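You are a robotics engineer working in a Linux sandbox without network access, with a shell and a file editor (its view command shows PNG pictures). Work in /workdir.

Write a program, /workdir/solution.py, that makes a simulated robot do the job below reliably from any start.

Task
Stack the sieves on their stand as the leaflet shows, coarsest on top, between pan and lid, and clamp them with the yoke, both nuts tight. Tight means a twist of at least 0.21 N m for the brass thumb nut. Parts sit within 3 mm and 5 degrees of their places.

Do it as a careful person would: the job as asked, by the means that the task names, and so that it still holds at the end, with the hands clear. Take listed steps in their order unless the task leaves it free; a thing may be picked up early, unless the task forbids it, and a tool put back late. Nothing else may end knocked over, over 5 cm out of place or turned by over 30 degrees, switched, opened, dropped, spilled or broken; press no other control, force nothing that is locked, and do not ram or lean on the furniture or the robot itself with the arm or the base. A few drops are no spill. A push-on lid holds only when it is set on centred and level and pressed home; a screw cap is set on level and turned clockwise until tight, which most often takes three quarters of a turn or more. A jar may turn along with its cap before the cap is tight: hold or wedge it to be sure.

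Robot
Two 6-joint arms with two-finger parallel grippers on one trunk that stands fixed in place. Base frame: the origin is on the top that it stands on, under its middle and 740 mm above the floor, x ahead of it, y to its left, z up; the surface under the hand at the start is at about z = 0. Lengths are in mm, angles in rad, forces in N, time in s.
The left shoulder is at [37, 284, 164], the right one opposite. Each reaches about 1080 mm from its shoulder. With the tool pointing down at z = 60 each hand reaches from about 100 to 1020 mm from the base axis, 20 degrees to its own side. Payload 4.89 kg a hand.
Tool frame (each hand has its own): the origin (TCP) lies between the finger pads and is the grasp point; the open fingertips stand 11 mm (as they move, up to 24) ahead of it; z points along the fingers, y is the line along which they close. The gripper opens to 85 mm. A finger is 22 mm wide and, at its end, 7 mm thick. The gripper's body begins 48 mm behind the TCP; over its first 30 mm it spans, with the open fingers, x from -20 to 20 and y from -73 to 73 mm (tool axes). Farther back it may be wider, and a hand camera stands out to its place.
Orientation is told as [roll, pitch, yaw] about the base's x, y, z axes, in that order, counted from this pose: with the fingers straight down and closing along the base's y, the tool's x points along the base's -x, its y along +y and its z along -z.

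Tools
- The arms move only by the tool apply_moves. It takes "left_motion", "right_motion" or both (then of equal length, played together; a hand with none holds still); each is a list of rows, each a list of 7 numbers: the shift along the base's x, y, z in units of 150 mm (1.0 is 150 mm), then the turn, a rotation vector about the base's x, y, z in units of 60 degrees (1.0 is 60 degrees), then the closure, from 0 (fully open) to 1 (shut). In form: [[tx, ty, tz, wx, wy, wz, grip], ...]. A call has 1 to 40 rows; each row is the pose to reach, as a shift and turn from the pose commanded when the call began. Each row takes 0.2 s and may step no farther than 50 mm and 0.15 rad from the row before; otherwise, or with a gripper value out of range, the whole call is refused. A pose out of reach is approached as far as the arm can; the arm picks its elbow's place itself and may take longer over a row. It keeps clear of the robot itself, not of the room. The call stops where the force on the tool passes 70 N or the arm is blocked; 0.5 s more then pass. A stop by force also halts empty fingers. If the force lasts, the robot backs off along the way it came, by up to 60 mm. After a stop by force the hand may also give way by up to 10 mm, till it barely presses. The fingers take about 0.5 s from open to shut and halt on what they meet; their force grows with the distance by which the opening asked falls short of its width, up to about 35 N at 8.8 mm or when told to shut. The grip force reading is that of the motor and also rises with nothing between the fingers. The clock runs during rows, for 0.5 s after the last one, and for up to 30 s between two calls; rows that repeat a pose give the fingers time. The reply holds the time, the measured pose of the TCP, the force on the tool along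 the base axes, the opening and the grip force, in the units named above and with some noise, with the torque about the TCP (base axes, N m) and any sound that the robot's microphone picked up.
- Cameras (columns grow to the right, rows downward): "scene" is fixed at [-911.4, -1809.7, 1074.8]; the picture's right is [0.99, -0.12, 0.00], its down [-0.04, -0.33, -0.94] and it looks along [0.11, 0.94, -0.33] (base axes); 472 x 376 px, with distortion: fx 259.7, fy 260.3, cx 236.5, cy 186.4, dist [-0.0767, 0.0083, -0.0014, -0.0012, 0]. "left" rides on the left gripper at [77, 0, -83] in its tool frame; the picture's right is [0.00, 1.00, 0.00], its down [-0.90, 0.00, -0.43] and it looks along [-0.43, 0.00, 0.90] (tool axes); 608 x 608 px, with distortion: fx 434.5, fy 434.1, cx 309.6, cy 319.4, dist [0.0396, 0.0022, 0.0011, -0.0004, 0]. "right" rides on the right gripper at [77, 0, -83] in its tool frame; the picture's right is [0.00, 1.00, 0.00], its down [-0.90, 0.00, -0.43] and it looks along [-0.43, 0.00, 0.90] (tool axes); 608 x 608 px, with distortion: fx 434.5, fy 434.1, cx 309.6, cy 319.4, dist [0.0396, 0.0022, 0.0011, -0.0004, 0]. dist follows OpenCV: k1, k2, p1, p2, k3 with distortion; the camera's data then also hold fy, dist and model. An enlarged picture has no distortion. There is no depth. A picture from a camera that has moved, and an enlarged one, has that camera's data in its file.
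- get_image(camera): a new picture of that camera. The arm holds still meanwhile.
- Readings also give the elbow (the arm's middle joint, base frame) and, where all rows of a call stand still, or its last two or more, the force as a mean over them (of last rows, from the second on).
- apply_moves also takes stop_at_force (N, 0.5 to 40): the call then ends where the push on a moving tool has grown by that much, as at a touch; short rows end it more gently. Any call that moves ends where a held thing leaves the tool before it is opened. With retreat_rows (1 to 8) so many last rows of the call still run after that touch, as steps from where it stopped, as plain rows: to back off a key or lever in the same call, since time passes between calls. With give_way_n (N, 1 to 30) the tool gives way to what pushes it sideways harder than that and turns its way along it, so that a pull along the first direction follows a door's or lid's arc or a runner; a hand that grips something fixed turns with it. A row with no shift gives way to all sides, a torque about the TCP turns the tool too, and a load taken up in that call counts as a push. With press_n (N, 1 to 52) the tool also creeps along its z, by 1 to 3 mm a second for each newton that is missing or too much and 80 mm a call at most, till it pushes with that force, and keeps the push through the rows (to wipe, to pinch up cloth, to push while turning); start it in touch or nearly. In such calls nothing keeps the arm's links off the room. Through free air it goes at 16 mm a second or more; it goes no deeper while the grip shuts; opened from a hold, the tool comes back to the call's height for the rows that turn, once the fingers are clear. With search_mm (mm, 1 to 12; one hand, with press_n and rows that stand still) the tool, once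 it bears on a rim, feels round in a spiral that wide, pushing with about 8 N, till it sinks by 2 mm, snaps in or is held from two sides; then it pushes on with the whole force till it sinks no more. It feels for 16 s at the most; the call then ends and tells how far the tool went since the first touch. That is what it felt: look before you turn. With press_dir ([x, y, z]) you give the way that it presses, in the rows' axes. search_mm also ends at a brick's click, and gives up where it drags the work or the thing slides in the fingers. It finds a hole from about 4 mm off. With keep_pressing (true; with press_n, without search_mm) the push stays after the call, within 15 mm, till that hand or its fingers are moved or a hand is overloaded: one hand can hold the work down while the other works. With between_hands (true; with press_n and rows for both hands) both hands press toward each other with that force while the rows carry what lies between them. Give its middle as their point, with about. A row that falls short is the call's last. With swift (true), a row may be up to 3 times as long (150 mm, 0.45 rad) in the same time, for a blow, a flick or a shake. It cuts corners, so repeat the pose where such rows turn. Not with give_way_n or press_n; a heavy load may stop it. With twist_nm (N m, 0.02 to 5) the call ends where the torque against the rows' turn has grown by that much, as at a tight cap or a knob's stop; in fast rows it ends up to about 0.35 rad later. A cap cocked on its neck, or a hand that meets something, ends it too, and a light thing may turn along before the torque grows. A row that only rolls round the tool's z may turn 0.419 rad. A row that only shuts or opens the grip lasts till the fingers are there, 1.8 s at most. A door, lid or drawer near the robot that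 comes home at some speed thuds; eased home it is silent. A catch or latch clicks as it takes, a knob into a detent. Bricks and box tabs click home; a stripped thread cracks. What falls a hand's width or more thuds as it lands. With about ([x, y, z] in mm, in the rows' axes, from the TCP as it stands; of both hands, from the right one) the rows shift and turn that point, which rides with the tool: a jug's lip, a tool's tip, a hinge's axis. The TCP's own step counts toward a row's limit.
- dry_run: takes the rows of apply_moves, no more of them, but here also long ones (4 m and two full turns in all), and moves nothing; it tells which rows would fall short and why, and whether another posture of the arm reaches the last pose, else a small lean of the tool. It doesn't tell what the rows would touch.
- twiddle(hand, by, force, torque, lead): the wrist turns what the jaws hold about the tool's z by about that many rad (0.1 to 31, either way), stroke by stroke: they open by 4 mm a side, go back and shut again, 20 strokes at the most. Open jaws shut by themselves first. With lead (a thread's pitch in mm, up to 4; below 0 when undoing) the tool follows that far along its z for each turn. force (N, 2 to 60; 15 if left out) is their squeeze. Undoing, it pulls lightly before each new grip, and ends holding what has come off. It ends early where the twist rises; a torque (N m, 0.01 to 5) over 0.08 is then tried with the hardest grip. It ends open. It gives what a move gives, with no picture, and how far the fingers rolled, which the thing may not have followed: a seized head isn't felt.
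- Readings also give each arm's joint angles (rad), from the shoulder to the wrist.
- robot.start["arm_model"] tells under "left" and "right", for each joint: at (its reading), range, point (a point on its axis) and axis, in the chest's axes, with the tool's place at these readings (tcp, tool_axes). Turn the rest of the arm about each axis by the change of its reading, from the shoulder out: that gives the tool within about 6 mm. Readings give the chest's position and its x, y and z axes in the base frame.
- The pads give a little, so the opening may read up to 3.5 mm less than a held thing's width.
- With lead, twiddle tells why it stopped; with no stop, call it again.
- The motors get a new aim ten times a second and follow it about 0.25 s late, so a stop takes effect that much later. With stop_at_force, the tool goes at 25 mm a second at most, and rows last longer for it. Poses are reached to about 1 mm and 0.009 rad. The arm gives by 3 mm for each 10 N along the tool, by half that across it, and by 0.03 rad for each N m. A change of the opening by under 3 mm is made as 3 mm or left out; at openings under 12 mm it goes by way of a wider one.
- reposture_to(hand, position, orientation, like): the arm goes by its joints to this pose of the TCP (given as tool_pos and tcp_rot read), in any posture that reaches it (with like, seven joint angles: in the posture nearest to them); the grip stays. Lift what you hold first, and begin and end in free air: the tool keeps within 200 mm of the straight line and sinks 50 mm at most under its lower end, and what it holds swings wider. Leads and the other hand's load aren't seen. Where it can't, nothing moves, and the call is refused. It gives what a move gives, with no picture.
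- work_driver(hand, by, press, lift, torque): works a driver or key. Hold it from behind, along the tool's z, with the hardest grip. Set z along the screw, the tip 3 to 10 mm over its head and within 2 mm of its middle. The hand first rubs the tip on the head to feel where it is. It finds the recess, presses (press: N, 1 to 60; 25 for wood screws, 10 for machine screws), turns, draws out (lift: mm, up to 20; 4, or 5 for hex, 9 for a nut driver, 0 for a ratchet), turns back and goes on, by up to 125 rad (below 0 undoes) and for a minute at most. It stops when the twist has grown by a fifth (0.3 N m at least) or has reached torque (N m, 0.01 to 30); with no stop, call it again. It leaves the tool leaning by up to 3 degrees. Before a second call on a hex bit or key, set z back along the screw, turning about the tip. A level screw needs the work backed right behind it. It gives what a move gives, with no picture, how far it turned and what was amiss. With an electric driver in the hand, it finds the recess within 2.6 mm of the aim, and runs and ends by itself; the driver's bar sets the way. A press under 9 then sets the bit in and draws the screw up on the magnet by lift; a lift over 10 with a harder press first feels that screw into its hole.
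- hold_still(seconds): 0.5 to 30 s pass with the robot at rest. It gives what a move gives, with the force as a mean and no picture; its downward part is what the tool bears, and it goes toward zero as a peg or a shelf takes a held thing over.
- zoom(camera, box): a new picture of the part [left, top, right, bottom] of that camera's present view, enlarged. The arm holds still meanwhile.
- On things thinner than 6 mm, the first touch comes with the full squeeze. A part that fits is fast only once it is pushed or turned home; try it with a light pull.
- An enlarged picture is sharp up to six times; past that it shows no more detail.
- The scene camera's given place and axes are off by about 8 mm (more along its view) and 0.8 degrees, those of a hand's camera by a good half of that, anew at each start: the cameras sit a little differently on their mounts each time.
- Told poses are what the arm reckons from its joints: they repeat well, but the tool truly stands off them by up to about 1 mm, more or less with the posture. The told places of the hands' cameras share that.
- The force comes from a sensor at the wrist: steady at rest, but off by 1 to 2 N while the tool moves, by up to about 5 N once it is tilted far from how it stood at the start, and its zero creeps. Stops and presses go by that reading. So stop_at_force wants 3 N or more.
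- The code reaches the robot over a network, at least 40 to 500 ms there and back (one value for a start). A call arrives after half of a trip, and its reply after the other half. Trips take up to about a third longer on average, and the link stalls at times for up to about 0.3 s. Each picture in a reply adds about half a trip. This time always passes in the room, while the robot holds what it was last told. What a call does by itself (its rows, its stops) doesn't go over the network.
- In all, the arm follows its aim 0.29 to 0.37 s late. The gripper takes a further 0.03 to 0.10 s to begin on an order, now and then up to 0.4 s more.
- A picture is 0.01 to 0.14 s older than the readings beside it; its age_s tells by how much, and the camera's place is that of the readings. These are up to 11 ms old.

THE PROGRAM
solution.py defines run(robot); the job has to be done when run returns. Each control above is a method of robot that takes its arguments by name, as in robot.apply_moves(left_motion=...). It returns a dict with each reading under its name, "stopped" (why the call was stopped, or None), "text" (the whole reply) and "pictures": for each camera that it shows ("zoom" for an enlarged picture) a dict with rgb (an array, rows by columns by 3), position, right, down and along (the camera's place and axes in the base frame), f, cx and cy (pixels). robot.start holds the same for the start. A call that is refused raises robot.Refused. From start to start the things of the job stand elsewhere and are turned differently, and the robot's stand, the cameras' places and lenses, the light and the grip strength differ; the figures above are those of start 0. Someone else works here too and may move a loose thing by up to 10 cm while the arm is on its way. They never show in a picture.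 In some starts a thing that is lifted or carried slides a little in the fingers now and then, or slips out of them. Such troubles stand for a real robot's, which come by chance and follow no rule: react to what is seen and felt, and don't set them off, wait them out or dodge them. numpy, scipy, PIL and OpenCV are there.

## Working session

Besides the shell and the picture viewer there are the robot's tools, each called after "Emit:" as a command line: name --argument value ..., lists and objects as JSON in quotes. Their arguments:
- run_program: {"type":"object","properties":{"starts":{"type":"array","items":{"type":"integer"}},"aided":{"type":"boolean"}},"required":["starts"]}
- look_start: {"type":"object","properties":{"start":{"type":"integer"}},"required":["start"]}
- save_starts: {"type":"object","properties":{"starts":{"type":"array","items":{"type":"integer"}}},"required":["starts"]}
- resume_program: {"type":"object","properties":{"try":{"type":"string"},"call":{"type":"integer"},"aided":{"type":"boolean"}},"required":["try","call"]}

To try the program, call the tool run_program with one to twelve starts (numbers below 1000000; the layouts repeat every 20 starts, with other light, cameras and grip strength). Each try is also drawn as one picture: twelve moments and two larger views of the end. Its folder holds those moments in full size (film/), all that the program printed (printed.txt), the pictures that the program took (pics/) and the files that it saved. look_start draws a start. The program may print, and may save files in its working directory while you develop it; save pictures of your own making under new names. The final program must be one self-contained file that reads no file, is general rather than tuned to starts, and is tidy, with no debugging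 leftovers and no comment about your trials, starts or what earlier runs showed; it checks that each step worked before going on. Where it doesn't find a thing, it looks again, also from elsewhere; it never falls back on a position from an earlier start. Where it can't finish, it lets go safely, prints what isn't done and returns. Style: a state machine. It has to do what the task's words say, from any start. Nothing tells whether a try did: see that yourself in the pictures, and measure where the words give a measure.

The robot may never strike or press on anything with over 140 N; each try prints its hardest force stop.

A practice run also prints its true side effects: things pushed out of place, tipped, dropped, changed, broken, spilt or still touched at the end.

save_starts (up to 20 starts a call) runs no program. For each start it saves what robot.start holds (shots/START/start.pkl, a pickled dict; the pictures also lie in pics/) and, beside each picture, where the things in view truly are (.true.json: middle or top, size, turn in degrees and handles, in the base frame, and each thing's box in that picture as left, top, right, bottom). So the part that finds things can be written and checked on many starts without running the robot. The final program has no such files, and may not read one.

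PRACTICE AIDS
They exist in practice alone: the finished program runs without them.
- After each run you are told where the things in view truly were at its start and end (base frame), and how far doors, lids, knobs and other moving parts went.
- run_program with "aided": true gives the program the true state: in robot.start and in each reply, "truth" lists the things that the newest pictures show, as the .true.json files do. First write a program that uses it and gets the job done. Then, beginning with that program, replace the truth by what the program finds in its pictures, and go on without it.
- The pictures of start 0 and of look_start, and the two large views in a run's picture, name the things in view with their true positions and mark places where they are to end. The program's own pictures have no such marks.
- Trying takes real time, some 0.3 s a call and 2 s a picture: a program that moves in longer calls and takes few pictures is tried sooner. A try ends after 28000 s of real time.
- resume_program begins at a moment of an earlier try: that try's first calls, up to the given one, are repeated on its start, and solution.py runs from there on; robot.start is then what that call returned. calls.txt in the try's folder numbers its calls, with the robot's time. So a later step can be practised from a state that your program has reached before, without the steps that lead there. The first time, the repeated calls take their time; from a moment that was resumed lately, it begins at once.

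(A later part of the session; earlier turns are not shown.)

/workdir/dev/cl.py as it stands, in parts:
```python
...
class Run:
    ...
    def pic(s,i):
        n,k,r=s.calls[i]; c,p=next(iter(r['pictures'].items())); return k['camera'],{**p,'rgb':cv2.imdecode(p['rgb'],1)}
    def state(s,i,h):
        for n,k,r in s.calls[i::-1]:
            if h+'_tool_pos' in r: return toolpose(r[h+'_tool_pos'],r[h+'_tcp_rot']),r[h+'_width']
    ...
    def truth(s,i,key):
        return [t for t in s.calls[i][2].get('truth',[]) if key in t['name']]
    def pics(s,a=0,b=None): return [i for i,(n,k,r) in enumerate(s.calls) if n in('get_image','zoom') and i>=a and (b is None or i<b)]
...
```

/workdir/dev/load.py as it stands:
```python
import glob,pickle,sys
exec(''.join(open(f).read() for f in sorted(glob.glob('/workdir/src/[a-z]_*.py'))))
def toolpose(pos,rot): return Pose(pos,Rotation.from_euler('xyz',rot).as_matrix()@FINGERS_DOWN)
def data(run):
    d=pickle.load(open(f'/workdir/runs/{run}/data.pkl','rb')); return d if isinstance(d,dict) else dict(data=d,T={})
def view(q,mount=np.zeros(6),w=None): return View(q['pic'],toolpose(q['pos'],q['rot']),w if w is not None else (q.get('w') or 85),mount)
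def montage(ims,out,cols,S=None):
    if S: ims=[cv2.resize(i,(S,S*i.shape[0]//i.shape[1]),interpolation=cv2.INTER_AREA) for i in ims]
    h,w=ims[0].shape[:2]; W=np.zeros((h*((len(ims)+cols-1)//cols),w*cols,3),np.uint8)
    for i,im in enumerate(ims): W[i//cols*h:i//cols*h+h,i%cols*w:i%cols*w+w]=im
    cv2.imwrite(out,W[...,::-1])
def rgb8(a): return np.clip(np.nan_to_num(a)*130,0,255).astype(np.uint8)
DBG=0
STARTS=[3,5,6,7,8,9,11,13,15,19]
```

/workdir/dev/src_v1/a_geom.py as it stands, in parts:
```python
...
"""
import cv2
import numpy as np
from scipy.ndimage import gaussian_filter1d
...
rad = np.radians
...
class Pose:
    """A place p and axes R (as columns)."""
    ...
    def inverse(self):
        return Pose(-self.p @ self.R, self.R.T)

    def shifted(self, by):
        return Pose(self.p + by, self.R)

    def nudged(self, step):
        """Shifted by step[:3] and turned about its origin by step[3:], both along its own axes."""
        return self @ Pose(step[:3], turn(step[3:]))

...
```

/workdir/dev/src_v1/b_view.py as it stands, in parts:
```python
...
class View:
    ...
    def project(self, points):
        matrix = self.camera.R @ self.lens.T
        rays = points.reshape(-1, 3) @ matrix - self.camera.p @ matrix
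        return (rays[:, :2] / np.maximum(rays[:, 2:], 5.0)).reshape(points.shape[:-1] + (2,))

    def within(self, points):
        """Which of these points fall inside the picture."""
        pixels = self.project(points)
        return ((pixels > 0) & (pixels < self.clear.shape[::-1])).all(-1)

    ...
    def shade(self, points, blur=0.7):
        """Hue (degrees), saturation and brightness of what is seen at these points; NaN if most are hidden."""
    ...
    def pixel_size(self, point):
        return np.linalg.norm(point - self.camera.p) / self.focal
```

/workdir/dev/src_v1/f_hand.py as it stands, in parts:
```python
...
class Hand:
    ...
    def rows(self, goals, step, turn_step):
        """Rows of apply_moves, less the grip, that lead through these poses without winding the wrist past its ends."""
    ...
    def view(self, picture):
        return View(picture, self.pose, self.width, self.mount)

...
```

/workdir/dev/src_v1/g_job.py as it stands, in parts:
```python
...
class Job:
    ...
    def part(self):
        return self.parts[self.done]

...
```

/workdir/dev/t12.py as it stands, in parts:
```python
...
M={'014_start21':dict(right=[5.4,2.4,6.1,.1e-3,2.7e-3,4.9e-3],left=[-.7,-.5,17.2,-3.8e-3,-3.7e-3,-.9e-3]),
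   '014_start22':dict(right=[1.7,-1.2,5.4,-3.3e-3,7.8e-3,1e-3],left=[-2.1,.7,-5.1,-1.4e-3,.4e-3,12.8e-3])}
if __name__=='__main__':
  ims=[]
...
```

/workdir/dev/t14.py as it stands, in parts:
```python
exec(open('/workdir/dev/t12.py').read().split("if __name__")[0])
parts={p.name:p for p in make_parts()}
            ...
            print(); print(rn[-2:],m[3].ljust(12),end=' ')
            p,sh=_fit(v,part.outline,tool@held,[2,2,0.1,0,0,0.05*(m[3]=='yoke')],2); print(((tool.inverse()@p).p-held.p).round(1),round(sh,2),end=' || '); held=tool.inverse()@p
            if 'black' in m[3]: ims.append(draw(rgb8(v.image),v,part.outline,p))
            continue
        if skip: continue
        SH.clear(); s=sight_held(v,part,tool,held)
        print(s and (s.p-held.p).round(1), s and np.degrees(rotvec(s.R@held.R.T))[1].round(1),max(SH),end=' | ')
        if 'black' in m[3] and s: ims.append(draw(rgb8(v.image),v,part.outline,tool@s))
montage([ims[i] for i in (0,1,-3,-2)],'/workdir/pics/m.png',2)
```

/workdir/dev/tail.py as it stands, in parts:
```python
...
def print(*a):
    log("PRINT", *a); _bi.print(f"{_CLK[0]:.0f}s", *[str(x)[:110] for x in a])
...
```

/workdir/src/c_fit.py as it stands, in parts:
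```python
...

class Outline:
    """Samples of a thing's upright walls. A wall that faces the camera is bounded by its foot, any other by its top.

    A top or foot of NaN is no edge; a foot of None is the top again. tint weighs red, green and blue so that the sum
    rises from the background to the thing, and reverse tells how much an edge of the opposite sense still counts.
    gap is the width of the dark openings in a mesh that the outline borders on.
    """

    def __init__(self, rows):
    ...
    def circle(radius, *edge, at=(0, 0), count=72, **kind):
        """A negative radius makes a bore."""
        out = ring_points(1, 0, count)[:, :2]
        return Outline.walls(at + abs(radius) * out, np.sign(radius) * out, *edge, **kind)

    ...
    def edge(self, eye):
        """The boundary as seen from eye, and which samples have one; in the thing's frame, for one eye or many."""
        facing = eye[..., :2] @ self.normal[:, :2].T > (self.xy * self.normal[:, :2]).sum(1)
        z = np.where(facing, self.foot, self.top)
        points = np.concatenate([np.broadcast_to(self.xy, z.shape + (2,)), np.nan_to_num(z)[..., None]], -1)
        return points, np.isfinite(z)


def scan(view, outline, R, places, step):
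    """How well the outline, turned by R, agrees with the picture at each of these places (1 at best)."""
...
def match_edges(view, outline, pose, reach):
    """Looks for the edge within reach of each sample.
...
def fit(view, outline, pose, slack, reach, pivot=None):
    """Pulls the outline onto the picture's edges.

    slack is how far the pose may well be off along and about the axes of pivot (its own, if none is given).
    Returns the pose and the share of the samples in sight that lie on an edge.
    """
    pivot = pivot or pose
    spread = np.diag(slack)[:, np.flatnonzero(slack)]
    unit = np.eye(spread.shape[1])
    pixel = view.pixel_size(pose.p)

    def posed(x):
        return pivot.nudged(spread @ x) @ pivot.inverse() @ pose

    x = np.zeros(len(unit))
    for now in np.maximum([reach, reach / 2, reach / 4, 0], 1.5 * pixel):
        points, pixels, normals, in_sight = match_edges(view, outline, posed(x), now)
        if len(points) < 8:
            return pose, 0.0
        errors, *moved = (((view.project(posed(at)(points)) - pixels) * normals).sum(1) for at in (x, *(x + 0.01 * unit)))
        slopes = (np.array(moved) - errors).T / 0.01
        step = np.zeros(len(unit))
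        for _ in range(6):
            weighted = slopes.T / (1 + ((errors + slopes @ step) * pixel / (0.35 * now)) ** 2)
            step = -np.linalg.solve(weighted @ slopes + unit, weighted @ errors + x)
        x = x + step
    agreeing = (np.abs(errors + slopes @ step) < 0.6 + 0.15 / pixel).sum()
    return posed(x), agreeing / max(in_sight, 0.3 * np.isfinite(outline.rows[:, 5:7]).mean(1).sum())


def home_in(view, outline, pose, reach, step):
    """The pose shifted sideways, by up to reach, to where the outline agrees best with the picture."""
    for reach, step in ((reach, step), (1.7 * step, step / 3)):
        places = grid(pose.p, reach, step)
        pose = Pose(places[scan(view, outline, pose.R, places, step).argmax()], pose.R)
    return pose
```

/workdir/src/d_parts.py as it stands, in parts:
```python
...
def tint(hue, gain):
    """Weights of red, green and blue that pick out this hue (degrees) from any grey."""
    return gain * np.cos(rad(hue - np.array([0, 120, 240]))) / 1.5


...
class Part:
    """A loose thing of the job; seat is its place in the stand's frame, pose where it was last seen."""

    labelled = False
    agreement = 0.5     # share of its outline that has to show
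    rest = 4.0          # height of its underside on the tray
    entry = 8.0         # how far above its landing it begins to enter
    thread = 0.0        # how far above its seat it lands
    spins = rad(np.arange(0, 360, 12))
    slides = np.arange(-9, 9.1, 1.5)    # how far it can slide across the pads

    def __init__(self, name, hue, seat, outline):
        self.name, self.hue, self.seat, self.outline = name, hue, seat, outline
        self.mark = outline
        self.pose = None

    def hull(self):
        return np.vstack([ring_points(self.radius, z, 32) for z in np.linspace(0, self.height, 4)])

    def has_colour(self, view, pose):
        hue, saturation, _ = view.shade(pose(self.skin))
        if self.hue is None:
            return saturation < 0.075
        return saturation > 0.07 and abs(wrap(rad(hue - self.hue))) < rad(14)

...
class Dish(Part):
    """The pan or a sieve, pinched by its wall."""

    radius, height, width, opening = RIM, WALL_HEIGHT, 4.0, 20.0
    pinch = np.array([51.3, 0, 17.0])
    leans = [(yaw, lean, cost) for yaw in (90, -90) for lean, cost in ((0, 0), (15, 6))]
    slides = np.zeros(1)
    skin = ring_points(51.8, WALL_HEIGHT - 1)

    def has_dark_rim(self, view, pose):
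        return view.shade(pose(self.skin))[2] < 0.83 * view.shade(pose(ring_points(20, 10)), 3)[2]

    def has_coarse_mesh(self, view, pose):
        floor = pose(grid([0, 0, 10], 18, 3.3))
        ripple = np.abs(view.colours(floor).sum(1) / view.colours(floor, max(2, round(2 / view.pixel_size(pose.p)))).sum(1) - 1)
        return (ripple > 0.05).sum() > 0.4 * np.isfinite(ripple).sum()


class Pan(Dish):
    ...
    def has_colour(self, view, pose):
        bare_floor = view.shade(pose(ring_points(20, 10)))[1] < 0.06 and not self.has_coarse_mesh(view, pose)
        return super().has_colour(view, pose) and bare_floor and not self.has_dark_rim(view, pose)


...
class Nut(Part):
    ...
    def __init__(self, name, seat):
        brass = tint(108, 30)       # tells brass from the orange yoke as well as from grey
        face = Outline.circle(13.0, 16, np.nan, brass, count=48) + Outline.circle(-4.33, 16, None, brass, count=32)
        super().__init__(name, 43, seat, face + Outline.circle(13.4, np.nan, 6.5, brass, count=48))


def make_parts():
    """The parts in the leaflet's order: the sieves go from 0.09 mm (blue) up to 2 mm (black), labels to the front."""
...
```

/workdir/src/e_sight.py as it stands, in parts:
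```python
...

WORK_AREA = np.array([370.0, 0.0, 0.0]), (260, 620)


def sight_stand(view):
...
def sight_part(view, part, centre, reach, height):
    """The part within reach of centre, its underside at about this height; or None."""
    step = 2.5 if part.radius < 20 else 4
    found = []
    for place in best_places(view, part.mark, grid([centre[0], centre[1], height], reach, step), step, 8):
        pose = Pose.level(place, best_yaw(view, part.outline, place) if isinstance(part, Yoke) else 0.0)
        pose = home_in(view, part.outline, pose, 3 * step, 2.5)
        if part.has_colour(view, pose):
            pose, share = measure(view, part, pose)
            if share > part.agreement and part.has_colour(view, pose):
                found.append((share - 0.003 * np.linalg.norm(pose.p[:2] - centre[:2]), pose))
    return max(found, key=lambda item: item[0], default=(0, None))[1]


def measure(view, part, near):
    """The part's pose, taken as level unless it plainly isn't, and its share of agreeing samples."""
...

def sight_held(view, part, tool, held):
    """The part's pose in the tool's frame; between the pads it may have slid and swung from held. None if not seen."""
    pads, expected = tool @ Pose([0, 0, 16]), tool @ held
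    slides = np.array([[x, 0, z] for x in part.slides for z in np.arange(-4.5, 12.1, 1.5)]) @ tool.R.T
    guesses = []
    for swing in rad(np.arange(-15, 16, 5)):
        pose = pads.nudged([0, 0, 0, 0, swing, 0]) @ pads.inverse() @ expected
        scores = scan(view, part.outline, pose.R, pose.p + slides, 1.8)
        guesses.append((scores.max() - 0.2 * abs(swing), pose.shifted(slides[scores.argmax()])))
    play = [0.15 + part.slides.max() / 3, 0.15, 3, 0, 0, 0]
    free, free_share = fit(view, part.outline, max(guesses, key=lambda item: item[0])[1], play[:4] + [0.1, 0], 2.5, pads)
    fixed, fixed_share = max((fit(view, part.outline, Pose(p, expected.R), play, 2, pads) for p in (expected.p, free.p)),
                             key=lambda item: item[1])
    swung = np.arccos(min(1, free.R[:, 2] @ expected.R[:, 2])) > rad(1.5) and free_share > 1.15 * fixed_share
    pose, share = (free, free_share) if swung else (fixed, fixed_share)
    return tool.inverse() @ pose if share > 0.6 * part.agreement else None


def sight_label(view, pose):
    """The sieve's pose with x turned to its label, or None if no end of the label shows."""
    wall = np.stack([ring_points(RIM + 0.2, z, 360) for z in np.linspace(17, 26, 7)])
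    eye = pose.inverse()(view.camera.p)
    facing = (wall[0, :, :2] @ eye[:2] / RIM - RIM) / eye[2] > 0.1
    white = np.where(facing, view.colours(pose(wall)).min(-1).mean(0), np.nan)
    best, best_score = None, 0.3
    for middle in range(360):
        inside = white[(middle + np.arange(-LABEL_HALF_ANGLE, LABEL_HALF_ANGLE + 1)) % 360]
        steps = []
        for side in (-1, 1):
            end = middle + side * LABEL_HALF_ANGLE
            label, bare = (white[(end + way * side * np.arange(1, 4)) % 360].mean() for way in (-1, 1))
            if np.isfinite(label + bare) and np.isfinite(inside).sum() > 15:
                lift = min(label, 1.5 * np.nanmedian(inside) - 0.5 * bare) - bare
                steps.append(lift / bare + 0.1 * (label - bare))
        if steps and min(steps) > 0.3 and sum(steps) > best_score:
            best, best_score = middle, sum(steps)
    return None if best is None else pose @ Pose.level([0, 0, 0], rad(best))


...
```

View /workdir/pics/m.png

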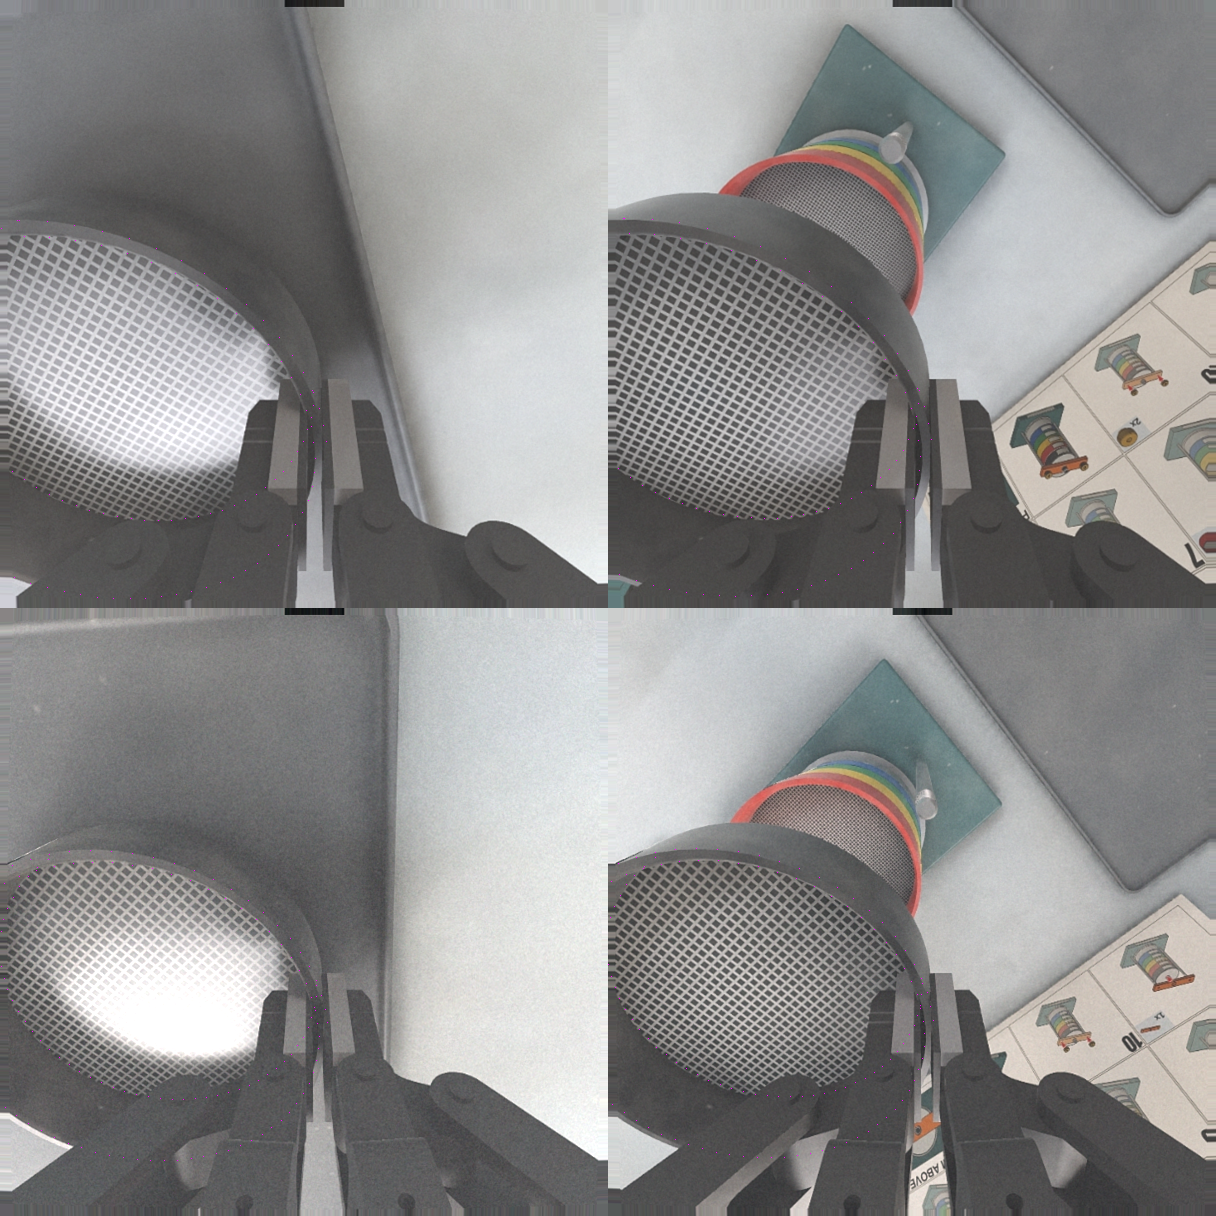

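```bash
cd /workdir && export OMP_NUM_THREADS=1; python3 - <<'EOF'
s=open('src/c_fit.py').read()
a=s.index("    pivot = pivot or pose"); b=s.index("def home_in")
s=s[:a]+'''    pivot = pivot or pose
    spread = np.diag([*slack, 1.0])[:6, np.flatnonzero([*slack, 1.0])]
    unit = np.eye(spread.shape[1])
    pixel = view.pixel_size(pose.p)

    def posed(x):
        return pivot.nudged(spread @ x) @ pivot.inverse() @ pose

    x = np.zeros(len(unit))     # in units of slack; the last one is how far the thing's colour bleeds past its edges
    for now in np.maximum([reach, reach / 2, reach / 4, 0], 1.5 * pixel):
        points, pixels, normals, in_sight = match_edges(view, outline, posed(x), now)
        if len(points) < 8:
            return pose, 0.0
        errors, *moved = (((view.project(posed(at)(points)) - pixels) * normals).sum(1) + BLEED * at[-1]
                          for at in (x, *(x + 0.01 * unit)))
        slopes = (np.array(moved) - errors).T / 0.01
        step = np.zeros(len(unit))
        for _ in range(6):
            weighted = slopes.T / (1 + ((errors + slopes @ step) * pixel / (0.35 * now)) ** 2)
            step = -np.linalg.solve(weighted @ slopes + unit, weighted @ errors + x)
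        x = x + step
    agreeing = (np.abs(errors + slopes @ step) < 0.6 + (0.15 + 0.05 * outline.gap) / pixel).sum()
    return posed(x), agreeing / max(in_sight, 0.3 * np.isfinite(outline.rows[:, 5:7]).mean(1).sum())


'''+s[b:]
s=s.replace('class Outline:','BLEED = 0.3     # pixels\n\n\nclass Outline:')
open('src/c_fit.py','w').write(s)
s=open('src/d_parts.py').read()
s=s.replace("slides = np.zeros(1)","slides = np.arange(-4.5, 4.6, 1.5)")
open('src/d_parts.py','w').write(s)
s=open('src/e_sight.py').read()
s=s.replace("play = [0.15 + part.slides.max() / 3, 0.15, 3, 0, 0, 0]","play = [2, 0.1, 3, 0, 0, 0]")
open('src/e_sight.py','w').write(s)
s=open('dev/t14.py').read()
s=s.replace("ims=[]\n","ims=[]\nexec(sys.argv[1] if len(sys.argv)>1 else '')\n")
open('dev/t14.py','w').write(s)
EOF
python3 dev/t14.py | grep "| \["; python3 dev/t14.py "BLEED=0.001" | grep "| \["
```

```text
21 pan          [0.5 0.4 0. ] 0.56 || [-0.5  0.  -1.3] 0.0 0.46 | [-0.2  0.  -0.3] -0.0 0.39 | 
21 blue sieve   [ 0.   0.1 -0. ] 0.76 || [-0.7 -0.   1.3] -0.0 0.67 | [-0.7 -0.   0.9] 0.0 0.72 | 
21 green sieve  [-1.1  1.2  0. ] 0.74 || [ 0.7 -0.1 -0.1] 0.0 0.65 | [ 0.5 -0.   1. ] -0.0 0.74 | 
21 yellow sieve [-0.4  0.5 -0. ] 0.77 || [0.4 0.  0.2] 0.0 0.91 | [-0.2  0.   0.1] -0.0 0.9 | 
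21 red sieve    [-0.5 -1.   0. ] 0.76 || [-0.3  0.2 -0.2] -0.0 0.6 | [-0.2  0.  -0.8] 0.0 0.74 | 
21 black sieve  [-0.2 -0.1  0. ] 0.65 || [0.4 0.  0.2] -0.0 0.42 | [0.2 0.  0.7] -0.0 0.42 | 
21 lid          [0.3 1.  0.1] 0.87 || [-0.2 -0.1  0. ] -0.0 0.78 | [-0.6  0.1  0.7] 0.0 0.72 | 
21 yoke         [0.2 0.4 0. ] 0.98 || [0.2 0.1 0.1] -0.0 0.97 | 
21 yoke         [-0.2  0.4 -0.1] 0.97 || [ 0.5 -0.2  0.5] 0.0 0.95 | 
21 yoke         [0.2 0.3 0.1] 1.0 || [ 0.4 -0.   0.7] 0.0 0.98 | [-0.   0.3  0.3] -0.0 0.98 | 
22 pan          [0.3 0.9 0. ] 0.35 || [-1.   0.   1.1] 0.0 0.44 | [-0.8 -0.   0. ] -0.0 0.44 | 
22 blue sieve   [-0.1  0.2  0. ] 0.79 || [-0.5 -0.  -0.3] 0.0 0.86 | [-0.4 -0.   1.2] 0.0 0.83 | 
22 green sieve  [0.6 1.6 0. ] 0.76 || [-0.7 -0.   0.7] 0.0 0.74 | [-0.5 -0.   0.8] -0.0 0.76 | 
22 yellow sieve [-0.3  0.2  0. ] 0.81 || [ 0.5 -0.  -0.4] -0.0 0.9 | [ 0.3 -0.  -0.2] -0.0 0.86 | 
22 red sieve    [-1.2 -0.7 -0. ] 0.79 || [ 0.2  0.1 -1. ] -0.0 0.83 | [ 0.4  0.1 -1. ] -0.0 0.72 | 
22 black sieve  [-1.7  0.8  0. ] 0.64 || [0.6 0.  0.6] -0.0 0.48 | [ 0.3 -0.   0.2] -0.0 0.48 | 
22 lid          [-0.1 -0.  -0. ] 0.79 || [0.3 0.4 3.9] -0.0 0.75 | [0.7 0.2 3.1] -0.0 0.6 | 
22 yoke         [0.3 1.3 0.2] 0.96 || [-0.2 -0.2  0.2] -0.0 0.96 | [-0.2 -0.4  0.3] -0.0 0.92 | 
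22 first nut    [-0.5  1.  -0. ] 0.8 || [ 4.1 -0.1 -3.9] 3.8 0.45 | [ 3.3 -0.2 -3.9] -0.0 0.44 | 
22 first nut    [-0.3  0.6 -0. ] 0.77 || [ 0.9 -0.2 -1. ] 0.0 0.6 | [ 1.8 -0.2 -2.5] -0.0 0.63 | 
22 second nut   [-0.2  0.1 -0.1] 0.85 || [ 1.  -0.1 -0.8] -0.0 0.89 | [ 0.5  0.  -0.3] -0.0 0.79 | 
21 pan          [0.5 0.5 0. ] 0.56 || [-0.5  0.  -1.2] 0.0 0.46 | [-0.6  0.   0.5] -0.0 0.42 | 
21 blue sieve   [-0.   0.1  0. ] 0.74 || [-0.6 -0.   1.3] -0.0 0.67 | [-0.7 -0.   0.9] 0.0 0.72 | 
21 green sieve  [-1.2  1.2  0. ] 0.74 || [ 0.6 -0.1  0.2] 0.0 0.65 | [ 0.5 -0.   1.2] -0.0 0.72 | 
21 yellow sieve [-0.5  0.5  0. ] 0.75 || [0.4 0.  0.1] 0.0 0.93 | [-0.2  0.   0.1] -0.0 0.93 | 
21 red sieve    [-0.5 -0.9 -0. ] 0.58 || [-0.2  0.2 -0.1] -0.0 0.69 | [-0.1  0.  -0.8] 0.0 0.74 | 
21 black sieve  [-0.3 -0.  -0. ] 0.53 || [0.6 0.  0.1] -0.0 0.42 | [0.3 0.  0.6] -0.0 0.42 | 
21 lid          [0.3 1.1 0.1] 0.87 || [-0.2 -0.1  0. ] -0.0 0.74 | [-0.7  0.1  0.8] 0.0 0.78 | 
21 yoke         [0.1 0.4 0.1] 0.98 || [0.2 0.1 0.1] -0.0 0.97 | 
21 yoke         [-0.2  0.4 -0.1] 0.97 || [ 0.5 -0.2  0.4] -0.0 0.95 | 
21 yoke         [0.2 0.3 0.1] 1.0 || [ 0.4 -0.   0.7] -0.0 0.98 | [-0.   0.3  0.3] 0.0 0.98 | 
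22 pan          [0.2 0.8 0. ] 0.46 || [-1.2  0.   1.7] 0.0 0.44 | [-1.1 -0.   0.8] -0.0 0.42 | 
22 blue sieve   [-0.1  0.2  0. ] 0.75 || [-0.6  0.  -0.2] 0.0 0.86 | [-0.3 -0.   0.9] 0.0 0.83 | 
22 green sieve  [0.6 1.6 0. ] 0.79 || [-0.8 -0.   0.9] 0.0 0.74 | [-0.5 -0.   1. ] -0.0 0.76 | 
22 yellow sieve [-0.3  0.2  0. ] 0.81 || [ 0.4  0.  -0.4] -0.0 0.9 | [ 0.3 -0.  -0.1] -0.0 0.86 | 
22 red sieve    [-1.2 -0.7  0. ] 0.83 || [ 0.2  0.1 -1. ] -0.0 0.86 | [ 0.4  0.  -1. ] -0.0 0.72 | 
22 black sieve  [-1.7  0.9  0. ] 0.61 || [0.6 0.  0.5] -0.0 0.47 | [ 0.3 -0.   0.1] -0.0 0.5 | 
22 lid          [-0.1 -0.  -0. ] 0.79 || [0.2 0.4 4. ] -0.0 0.73 | [0.6 0.3 3.3] -0.0 0.56 | 
22 yoke         [0.3 1.3 0.2] 0.96 || [-0.2 -0.2  0.2] -0.0 0.96 | [-0.2 -0.4  0.3] -0.0 0.92 | 
22 first nut    [-0.6  1.  -0. ] 0.74 || [ 4.1 -0.1 -4. ] 3.3 0.42 | [ 3.5 -0.2 -4.2] -0.0 0.45 | 
22 first nut    [-0.3  0.6 -0. ] 0.75 || [ 1.2 -0.1 -1.4] 0.0 0.52 | [ 2.4 -0.1 -3.3] -0.0 0.57 | 
22 second nut   [-0.2  0.1 -0.1] 0.82 || [ 1.  -0.1 -0.8] -0.0 0.85 | [ 0.6  0.  -0.4] -0.0 0.76 | 
```

```bash
cd /workdir && export OMP_NUM_THREADS=1; python3 - <<'EOF'
s=open('src/c_fit.py').read()
s=s.replace("np.diag([*slack, 1.0])[:6, np.flatnonzero([*slack, 1.0])]","np.diag(slack)[:, np.flatnonzero(slack)]")
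s=s.replace("     # in units of slack; the last one is how far the thing's colour bleeds past its edges","")
s=s.replace(''' + BLEED * at[-1]
                          for at in''',''' for at in''').replace('BLEED = 0.3     # pixels\n\n\n','')
open('src/c_fit.py','w').write(s)
EOF
cat > dev/t16.py <<'EOF'
exec(open('/workdir/dev/t12.py').read().split("if __name__")[0])
R=Run('014_start22'); part=make_parts()[8]; A=[];B=[];C=[]
for g,ids,c in ((357,(357,361,366),(325.3,-308,4.2)),(511,(511,515,520),(325.3,-367.9,4.3))):
    tool,w=R.state(g,'right'); v=R.view(g,M[R.name]['right']); p,_=fit(v,part.outline,Pose(c),[2,2,.1,0,0,0],2); held=tool.inverse()@p
    for i in ids:
        tool,w=R.state(i,'right'); v=R.view(i,M[R.name]['right']); p=tool@held
        u,y=v.project(p([0,0,12])).astype(int); S=3
        def crop(im):
            im=cv2.resize(im,None,fx=S,fy=S,interpolation=cv2.INTER_CUBIC); 
            pts,ok=part.outline.edge(p.inverse()(v.camera.p))
            for a,b in v.project(p(pts[ok]))*S+1: cv2.circle(im,(int(a+.5),int(b+.5)),1,(255,0,255),-1)
            return im[(y-60)*S:(y+60)*S,(u-55)*S:(u+55)*S]
        A.append(crop(rgb8(v.image*.8))); B.append(crop(rgb8(np.dstack([0.5+v.image@tint(108,5)]*3))))
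montage(A+B,'/workdir/pics/m.png',6)
EOF
python3 dev/t16.py
```

```text
(no output)
```

View /workdir/pics/m.png

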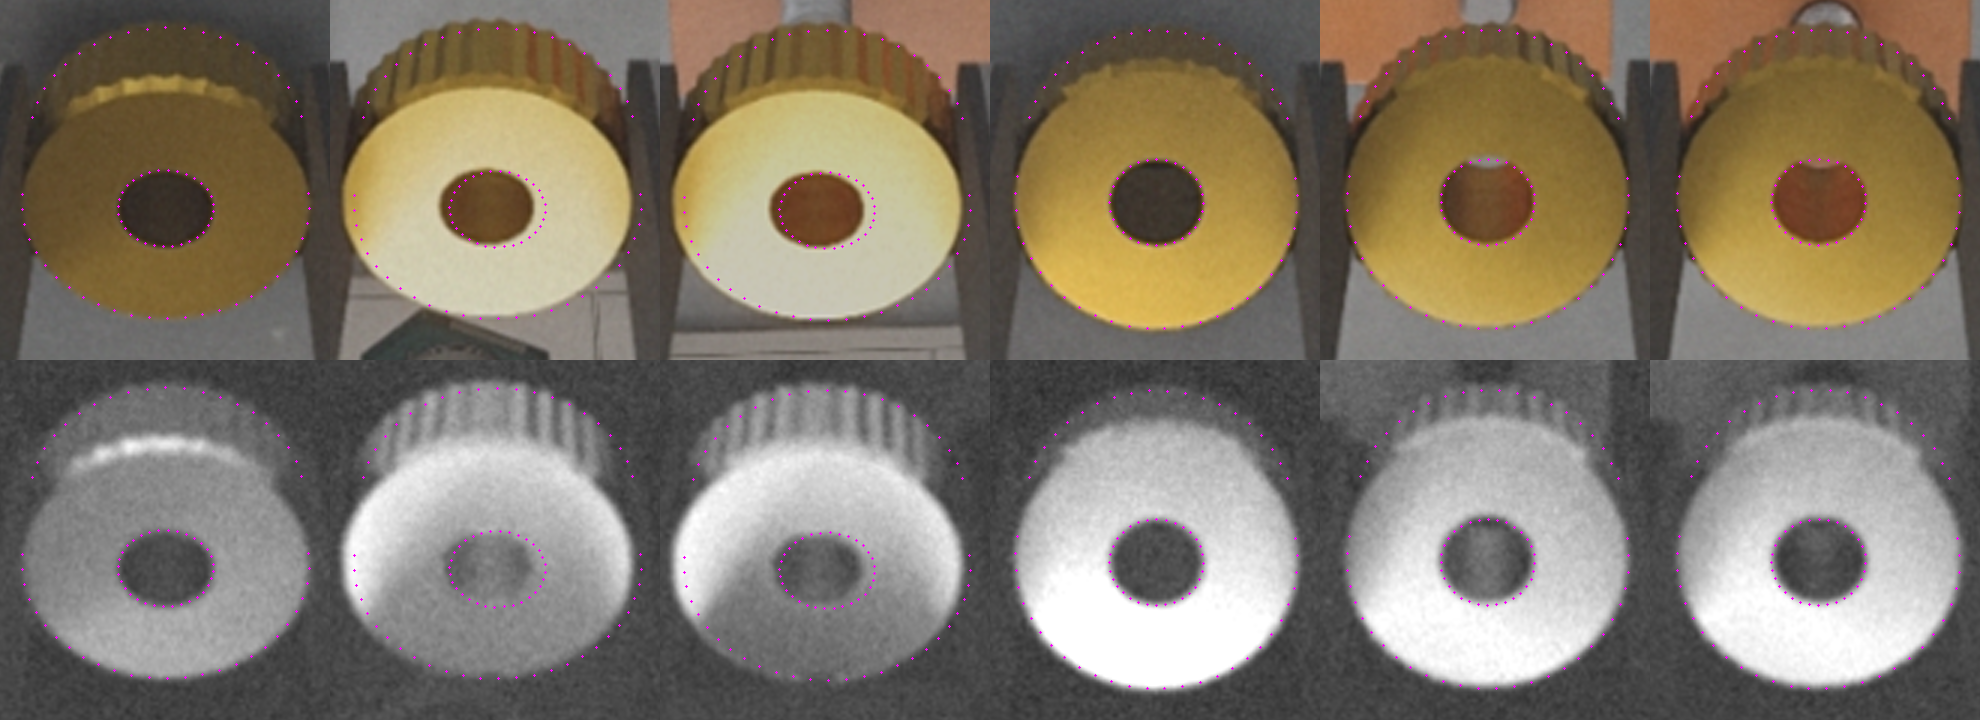

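```bash
cd /workdir && export OMP_NUM_THREADS=1; python3 - <<'EOF'
s=open('src/e_sight.py').read()
a=s.index("def sight_held"); b=s.index("def sight_label")
s=s[:a]+'''def sight_held(view, part, tool, held):
    """The part's pose in the tool's frame, or None. It is taken to be as high and as level as held, unless it has
    plainly slid or swung between the pads."""
    pads, expected = tool @ Pose([0, 0, 16]), tool @ held
    slides = np.array([[x, 0, z] for x in np.arange(-9, 9.1, 1.5) for z in np.arange(-4.5, 12.1, 1.5)]) @ tool.R.T
    guesses = []
    for swing in rad(np.arange(-15, 16, 5)):
        pose = pads.nudged([0, 0, 0, 0, swing, 0]) @ pads.inverse() @ expected
        scores = scan(view, part.outline, pose.R, pose.p + slides, 1.8)
        guesses.append((scores.max() - 0.2 * abs(swing), pose.shifted(slides[scores.argmax()])))
    spin = 0.02 * isinstance(part, Yoke)
    swung, swung_share = fit(view, part.outline, max(guesses, key=score)[1], [2, 1, 3, 0, 0.1, spin], 2.5, pads)
    slid, slid_share = fit(view, part.outline, Pose(swung.p, expected.R), [2, 2, 3, 0, 0, spin], 2)
    sunk = expected.inverse()(slid.p)[2]
    sight = (slid.p - view.camera.p) / ((slid.p - view.camera.p) @ expected.R[:, 2])
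    fits = [fit(view, part.outline, Pose(p, expected.R), [2, 2, 0, 0, 0, spin], 2)[::-1] for p in (expected.p, slid.p - sunk * sight)]
    if abs(sunk) > 1.8:
        fits.append((slid_share / 1.05, slid))
    if np.arccos(min(1, swung.R[:, 2] @ expected.R[:, 2])) > rad(1.5):
        fits.append((swung_share / 1.2, swung))
    share, pose = max(fits, key=score)
    return tool.inverse() @ pose if share > 0.6 * part.agreement else None


'''+s[b:]
s=s.replace("key=lambda item: item[0]","key=score")
s=s.replace("WORK_AREA = np.array([370.0, 0.0, 0.0]), (260, 620)\n","WORK_AREA = np.array([370.0, 0.0, 0.0]), (260, 620)\nscore = itemgetter(0)\n")
open('src/e_sight.py','w').write(s)
s=open('src/a_geom.py').read()
s=s.replace('import cv2\n','from operator import itemgetter\n\nimport cv2\n')
open('src/a_geom.py','w').write(s)
s=open('src/d_parts.py').read()
s=s.replace("    slides = np.arange(-4.5, 4.6, 1.5)\n","").replace("    slides = np.arange(-9, 9.1, 1.5)    # how far it can slide across the pads\n","")
s=s.replace("Outline.circle(13.4, np.nan, 6.5","Outline.circle(13.6, np.nan, 6.2")
open('src/d_parts.py','w').write(s)
s=open('dev/t14.py').read()
a=s.index("            p,sh=_fit"); b=s.index("        if skip: continue")
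s=s[:a]+s[b:s.index("        if 'black' in m[3] and s")]
open('dev/t14.py','w').write(s)
EOF
python3 dev/t14.py
```

```text
21 pan          [ 0.5  0.5 -0. ] 0.0 0.58 | [-1.1  1.4  2.7] -0.0 0.46 | [ 0.1  0.4 -0. ] 0.0 0.39 | 
21 blue sieve   [-0.   0.1 -0. ] -0.0 0.76 | [-0.4 -0.4  0. ] -0.0 0.72 | [-0.5 -0.2 -0. ] -0.0 0.72 | 
21 green sieve  [-1.2  1.2  0. ] -0.0 0.74 | [-1.  -0.1  2.9] 0.0 0.69 | [-1.   0.4  3. ] -0.0 0.72 | 
21 green sieve  
21 yellow sieve [-1.5 -0.5  0. ] -0.0 0.83 | 
21 yellow sieve [-0.5  0.5 -0. ] 0.0 0.87 | [-0.   0.6 -0. ] 0.0 0.91 | [-0.6  0.6 -0. ] -0.0 0.89 | 
21 red sieve    [-0.5 -0.9  0. ] 0.0 0.72 | [-0.7 -0.4  0. ] -0.0 0.83 | [-0.9 -0.6  0. ] 0.0 0.74 | 
21 black sieve  [-0.3 -0.   0. ] -0.0 0.53 | [-3.9 -1.4  3.1] 0.0 0.56 | [-3.9 -1.8  3.7] -0.0 0.6 | 
21 lid          [0.4 1.1 0. ] 0.0 0.9 | [0.2 0.8 0. ] -0.0 0.74 | [0.5 1.5 0. ] -0.0 0.78 | 
21 yoke         [0.1 0.4 0.1] 0.0 0.97 | [0.3 0.5 0.2] 0.0 0.97 | 
21 yoke         [-0.2  0.4 -0.2] -0.0 0.97 | [0.3 0.2 0.2] -0.0 0.95 | 
21 yoke         [0.2 0.3 0.1] -0.0 1.0 | [0.7 0.4 0.3] -0.0 0.99 | [0.2 0.7 0.1] -0.0 0.98 | 
22 pan          [0.2 0.8 0. ] 0.0 0.46 | [-0.1  1.1  0. ] -0.0 0.46 | [-0.6  1.   0. ] 0.0 0.42 | 
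22 blue sieve   [-0.1  0.2 -0. ] -0.0 0.77 | [-0.7  0.2 -0. ] 0.0 0.86 | [-0.2 -0.1 -0. ] 0.0 0.9 | 
22 green sieve  [0.6 1.6 0. ] 0.0 0.79 | [-0.5  1.   2.1] 0.0 0.71 | [0.3 1.7 0. ] 0.0 0.76 | 
22 yellow sieve [-0.3  0.2 -0. ] -0.0 0.86 | [-0.   0.3  0. ] 0.0 0.9 | [-0.1  0.1 -0. ] -0.0 0.88 | 
22 red sieve    [-1.2 -0.7 -0. ] -0.0 0.83 | [-1.2 -0.1 -0. ] 0.0 0.83 | [-1.  -0.1 -0. ] -0.0 0.73 | 
22 black sieve  [-1.6 -1.2 -0. ] -0.0 0.44 | 
22 black sieve  
22 black sieve  [-1.7  0.9  0. ] -0.0 0.61 | [-1.   1.3  0. ] -0.0 0.48 | [-1.3  0.9  0. ] -0.0 0.49 | 
22 lid          [-0.1 -0.   0. ] 0.0 0.79 | [0.1 0.6 4.1] 0.0 0.81 | [0.1 0.8 3.8] -0.0 0.81 | 
22 yoke         [0.3 1.3 0.1] -0.0 0.97 | [0.2 1.  0.1] -0.0 0.96 | [0.2 0.9 0.1] -0.0 0.92 | 
22 first nut    [-0.6  1.  -0. ] 0.0 0.98 | [-0.4 -0.1 -0. ] 0.0 0.68 | [ 0.8 -0.  -1.8] 0.0 0.7 | 
22 first nut    [-0.3  0.6 -0. ] -0.0 0.97 | [-0.6 -0.1 -0. ] -0.0 0.65 | [-0.6 -0.1 -0. ] -0.0 0.69 | 
22 first nut    [-0.2  1.3  0. ] 0.0 0.98 | [-0.2 -0.2  0. ] 0.0 0.74 | [ 0.1  0.1 -0. ] 0.0 0.64 | 
22 second nut   [-0.2  0.1 -0. ] -0.0 0.92 | [ 0. -0.  0.] -0.0 0.89 | [0.  0.1 0. ] 0.0 0.83 | 
```

```bash
cd /workdir && export OMP_NUM_THREADS=1; python3 - <<'EOF'
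s=open('src/e_sight.py').read()
a=s.index("def sight_held"); b=s.index("def sight_label")
s=s[:a]+'''def fit_sideways(view, part, near):
    return fit(view, part.outline, near, [2, 2, 0, 0, 0, 0.02 * isinstance(part, Yoke)], 2)


def sight_held(view, part, tool, held):
    """The part's pose in the tool's frame, or None. It counts as still at held unless it has plainly slid or swung."""
    pads, expected = tool @ Pose([0, 0, 16]), tool @ held
    slides = np.array([[x, 0, z] for x in np.arange(-9, 9.1, 1.5) for z in np.arange(-4.5, 12.1, 1.5)]) @ tool.R.T
    guesses = []
    for swing in rad(np.arange(-15, 16, 5)):
        pose = pads.nudged([0, 0, 0, 0, swing, 0]) @ pads.inverse() @ expected
        scores = scan(view, part.outline, pose.R, pose.p + slides, 1.8)
        guesses.append((scores.max() - 0.2 * abs(swing), pose.shifted(slides[scores.argmax()])))
    spin = 0.02 * isinstance(part, Yoke)
    swung, swung_share = fit(view, part.outline, max(guesses, key=score)[1], [2, 0.3, 3, 0, 0.1, spin], 2.5, pads)
    slid, slid_share = fit(view, part.outline, Pose(swung.p, expected.R), [2, 0.3, 3, 0, 0, spin], 2, pads)
    still, still_share = fit_sideways(view, part, expected)
    plainly_swung = np.arccos(min(1, swung.R[:, 2] @ expected.R[:, 2])) > rad(1.5)
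    share, pose = max((still_share * (1.4 if np.linalg.norm(still.p - expected.p) < 1.3 else 0.8), still),
                      (slid_share, slid), (swung_share / 1.15 * plainly_swung, swung), key=score)
    return tool.inverse() @ pose if share > 0.6 * part.agreement else None


'''+s[b:]
open('src/e_sight.py','w').write(s)
s=open('dev/t14.py').read()
s=s.replace("""        if skip: continue""","""            p,sh=fit_sideways(v,part,tool@held); print(((tool.inverse()@p).p-held.p).round(1),round(sh,2),end=' || '); held=tool.inverse()@p; continue
        if skip: continue""").replace("max(SH)","SH")
open('dev/t14.py','w').write(s)
EOF
python3 dev/t14.py | grep "| \["; grep "black sieve" runs/014_start21/log.txt | cut -c1-200
```

```text
21 pan          [ 0.5  0.5 -0. ] 0.56 || [-0.9  0.3 -0. ] 0.0 [0.46, 0.46, 0.44] | [-0.4 -0.   0. ] -0.0 [0.28, 0.19, 0.39] | 
21 blue sieve   [-0.   0.1 -0. ] 0.74 || [-0.3 -0.5  0. ] 0.0 [0.69, 0.72, 0.67] | [-0.5 -0.3  0. ] -0.0 [0.72, 0.72, 0.67] | 
21 green sieve  [-1.2  1.2  0. ] 0.74 || [ 0.7 -0.4 -0. ] 0.0 [0.65, 0.65, 0.49] | [ 0.3 -0.4  2.1] -0.0 [0.72, 0.74, 0.51] | 
21 yellow sieve [-0.5  0.5 -0. ] 0.75 || [0.4 0.1 0. ] 0.0 [0.89, 0.89, 0.91] | [-0.2  0.1 -0. ] -0.0 [0.86, 0.87, 0.89] | 
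21 red sieve    [-0.5 -0.9  0. ] 0.58 || [-0.1  0.5 -0. ] 0.0 [0.81, 0.83, 0.81] | [-0.3  0.3  0. ] -0.0 [0.74, 0.74, 0.63] | 
21 black sieve  [-0.3 -0.   0. ] 0.53 || [0.2 0.6 0. ] -0.0 [0.35, 0.42, 0.46] | [0.3 0.6 0. ] 0.0 [0.44, 0.39, 0.44] | 
21 lid          [0.4 1.1 0. ] 0.71 || [-0.2 -0.3 -0. ] -0.0 [0.76, 0.69, 0.71] | [0.1 0.4 0. ] -0.0 [0.73, 0.78, 0.63] | 
21 yoke         [0.1 0.4 0.1] 0.98 || [0.2 0.1 0.1] -0.0 [0.97, 0.97, 0.96] | 
21 yoke         [-0.2  0.4 -0.2] 0.97 || [ 0.5 -0.2  0.4] 0.0 [0.94, 0.95, 0.95] | 
21 yoke         [0.2 0.3 0.1] 1.0 || [0.5 0.1 0.2] -0.0 [0.98, 0.98, 0.97] | [0.1 0.4 0. ] -0.0 [0.98, 0.98, 0.98] | 
22 pan          [0.2 0.8 0. ] 0.46 || [-0.4  0.3  0. ] 0.0 [0.44, 0.44, 0.46] | [-0.9  0.3  0. ] -0.0 [0.42, 0.42, 0.42] | 
22 blue sieve   [-0.1  0.2 -0. ] 0.77 || [-0.6  0.1 -0. ] 0.0 [0.86, 0.81, 0.81] | [-0.1 -0.3 -0. ] 0.0 [0.82, 0.83, 0.9] | 
22 green sieve  [0.6 1.6 0. ] 0.79 || [-0.6  0.1  0. ] 0.0 [0.74, 0.73, 0.6] | [-0.3  0.2  0. ] -0.0 [0.73, 0.76, 0.65] | 
22 yellow sieve [-0.3  0.2 -0. ] 0.81 || [0.3 0.1 0. ] 0.0 [0.88, 0.9, 0.86] | [ 0.2 -0.   0. ] -0.0 [0.86, 0.88, 0.86] | 
22 red sieve    [-1.2 -0.7 -0. ] 0.83 || [0.  0.5 0. ] 0.0 [0.83, 0.83, 0.75] | [0.2 0.6 0. ] -0.0 [0.79, 0.79, 0.72] | 
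22 black sieve  [-1.7  0.9  0. ] 0.61 || [ 0.6  0.4 -0. ] -0.0 [0.42, 0.4, 0.48] | [ 0.4  0.  -0. ] 0.0 [0.44, 0.39, 0.49] | 
22 lid          [-0.1 -0.   0. ] 0.79 || [0.2 0.6 4.1] -0.0 [0.79, 0.79, 0.26] | [0.3 0.8 3.8] -0.0 [0.71, 0.79, 0.21] | 
22 yoke         [0.3 1.3 0.1] 0.97 || [-0.1 -0.3 -0. ] 0.0 [0.96, 0.96, 0.96] | [-0.1 -0.4 -0.1] -0.0 [0.92, 0.92, 0.91] | 
22 first nut    [-0.6  1.  -0. ] 0.97 || [ 0.2 -1.   0. ] -0.0 [0.67, 0.65, 0.63] | [ 0.2 -0.9  0. ] -0.0 [0.67, 0.67, 0.56] | 
22 first nut    [-0.3  0.6 -0. ] 0.94 || [-0.4 -0.7 -0. ] 0.0 [0.66, 0.66, 0.62] | [-0.4 -0.7 -0. ] 0.0 [0.62, 0.64, 0.55] | 
22 first nut    [-0.2  1.3  0. ] 0.97 || [ 0.8 -1.3 -0.9] 0.0 [0.62, 0.64, 0.69] | [ 0.3 -1.2 -0. ] 0.0 [0.59, 0.63, 0.62] | 
22 second nut   [-0.2  0.1 -0. ] 0.92 || [ 0.2 -0.1  0.1] -0.0 [0.76, 0.49, 0.89] | [0.2 0.1 0. ] 0.0 [0.65, 0.43, 0.82] | 
 538.7 #374 FIND black sieve [297.3 302.5   3.9] yaw 0.0 tilt 0.0 T [([297.0, 303.0, 22.0], -52.0, 0)] cpu 16.0
 541.5 #378 READ_LABEL black sieve [297.3 302.5   4. ] yaw -142.0 tilt 0.0 T [([297.0, 303.0, 22.0], -52.0, 0)] cpu 0.5
 541.5 #379 CHOOSE_GRIP black sieve ('left', 2, 18) cost 6.4 seat True T [([297.0, 303.0, 22.0], -52.0, 0)] cpu 0.5
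 547.2 #382 APPROACH black sieve [297.2 302.4   3.9] yaw -142.0 tilt 0.0 T [([297.0, 303.0, 22.0], -52.0, 0)] cpu 0.2
 552.1 #386 GRIP black sieve held [ 0.3  0.  -0.4] [0. 0. 0.] at [297.4 303.1   3.9] yaw 73.9 tilt 0.2 w 4.0 T [([297.0, 303.0, 22.0], -52.0, 0)] cpu 0.5
 560.6 #390 CARRY black sieve held [-0.2  0.7  0.2] [ 0.  0. -0.] at [319.5 -55.5 253.7] yaw 39.1 tilt 0.1 w 4.0 T [([319.0, -55.0, 272.0], -86.0, 0)] cpu 0.5
 564.2 #393 AIM black sieve held [-0.2  1.   0.4] [ 0.  0. -0.] at [318.3 -55.3 176.2] yaw 39.2 tilt 0.0 w 4.0 off [0. 0. 0.] T [([318.0, -55.0, 194.0], -86.0, 0)] cpu 0.5
 569.7 #396 SEAT black sieve  T [([318.0, -56.0, 176.0], -86.0, 0)] cpu 0.0
 573.7 #401 INSPECT black sieve  T [([318.0, -56.0, 176.0], -86.0, 0)] cpu 0.9
```

```bash
cd /workdir && export OMP_NUM_THREADS=1; python3 dev/t9.py; python3 - <<'EOF'
exec(open('/workdir/dev/t12.py').read().split("if __name__")[0])
R=Run('014_start21'); part=make_parts()[5]
for i in R.pics(312,374):
    if not R.truth(i,'black'): continue
    h=R.pic(i)[0]; v=R.view(i,M[R.name][h]); c=np.array([297.3,302.5,4])
    if not v.within(c): continue
    p=sight_part(v,part,c,40,4); q,sh=measure(v,part,Pose(c))
    print(i,R.calls[i][0],h,v.camera.p.round(),round(v.pixel_size(c),2),p and p.p.round(1),round(sh,2),part.has_colour(v,q),v.shade(q(part.skin))[1].round(3),part.has_coarse_mesh(v,q))
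EOF
```

```text
3 ['stand 7/-0.1', 'stand 3/-0.5', 'gre 0', 'blu 0', 'yel 0', 'red 0', 'bla 0'] 13
5 ['stand 8/0.1', 'black sieve 13.015592934336386 0.0', 'stand 1/0.0', 'gre -1', 'blu 0', 'yel 0', 'red 0', 'bla 0'] 12
6 ['stand 11/-0.1', 'black sieve 12.917741992274602 0.05402761544166605', 'stand 7/-0.5', 'gre 0', 'blu 0', 'yel 0', 'red 0', 'bla 0'] 11
7 ['stand 10/0.2', 'stand 7/0.2', 'black sieve 548.1092556872026 0.0', 'gre 0', 'blu 0', 'yel 0', 'red 0', 'bla 0'] 10
8 ['stand 10/-0.2', 'stand 3/0.3', 'gre 0', 'blu 0', 'yel 0', 'red 0', 'bla 0'] 11
9 ['stand 8/-0.4', 'stand 11/0.0', 'gre 0', 'blu -1', 'yel 0', 'red None', 'bla -1'] 8
11 ['stand 8/-0.0', 'stand 3/-0.2', 'gre 0', 'blu -1', 'yel -1', 'red 0', 'bla -1'] 9
13 ['stand 11/-0.1', 'black sieve 147.34477757726788 0.0', 'first nut 410.22440076090305 0.0', 'stand 2/0.1', 'black sieve 560.878962417447 0.0', 'gre 0', 'blu 0', 'yel 0', 'red 0', 'bla 0'] 8
15 ['stand 6/-0.3', 'gre 0'] 4
19 ['stand 7/-0.7', 'stand 7/-0.4', 'gre 0', 'blu 0', 'yel 0', 'red 0', 'bla -1'] 10
368 get_image left [218. 115. 362.] 0.95 [297.  303.    3.1] 0.45 True 0.032 True
369 zoom left [218. 115. 362.] 0.26 [297.5 302.    4.9] 0.57 True 0.022 True
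372 get_image left [158. 302. 363.] 0.89 [296.8 302.    4.6] 0.59 True 0.013 False
373 zoom left [158. 302. 363.] 0.27 [296.9 302.2   5. ] 0.67 True 0.012 True
```

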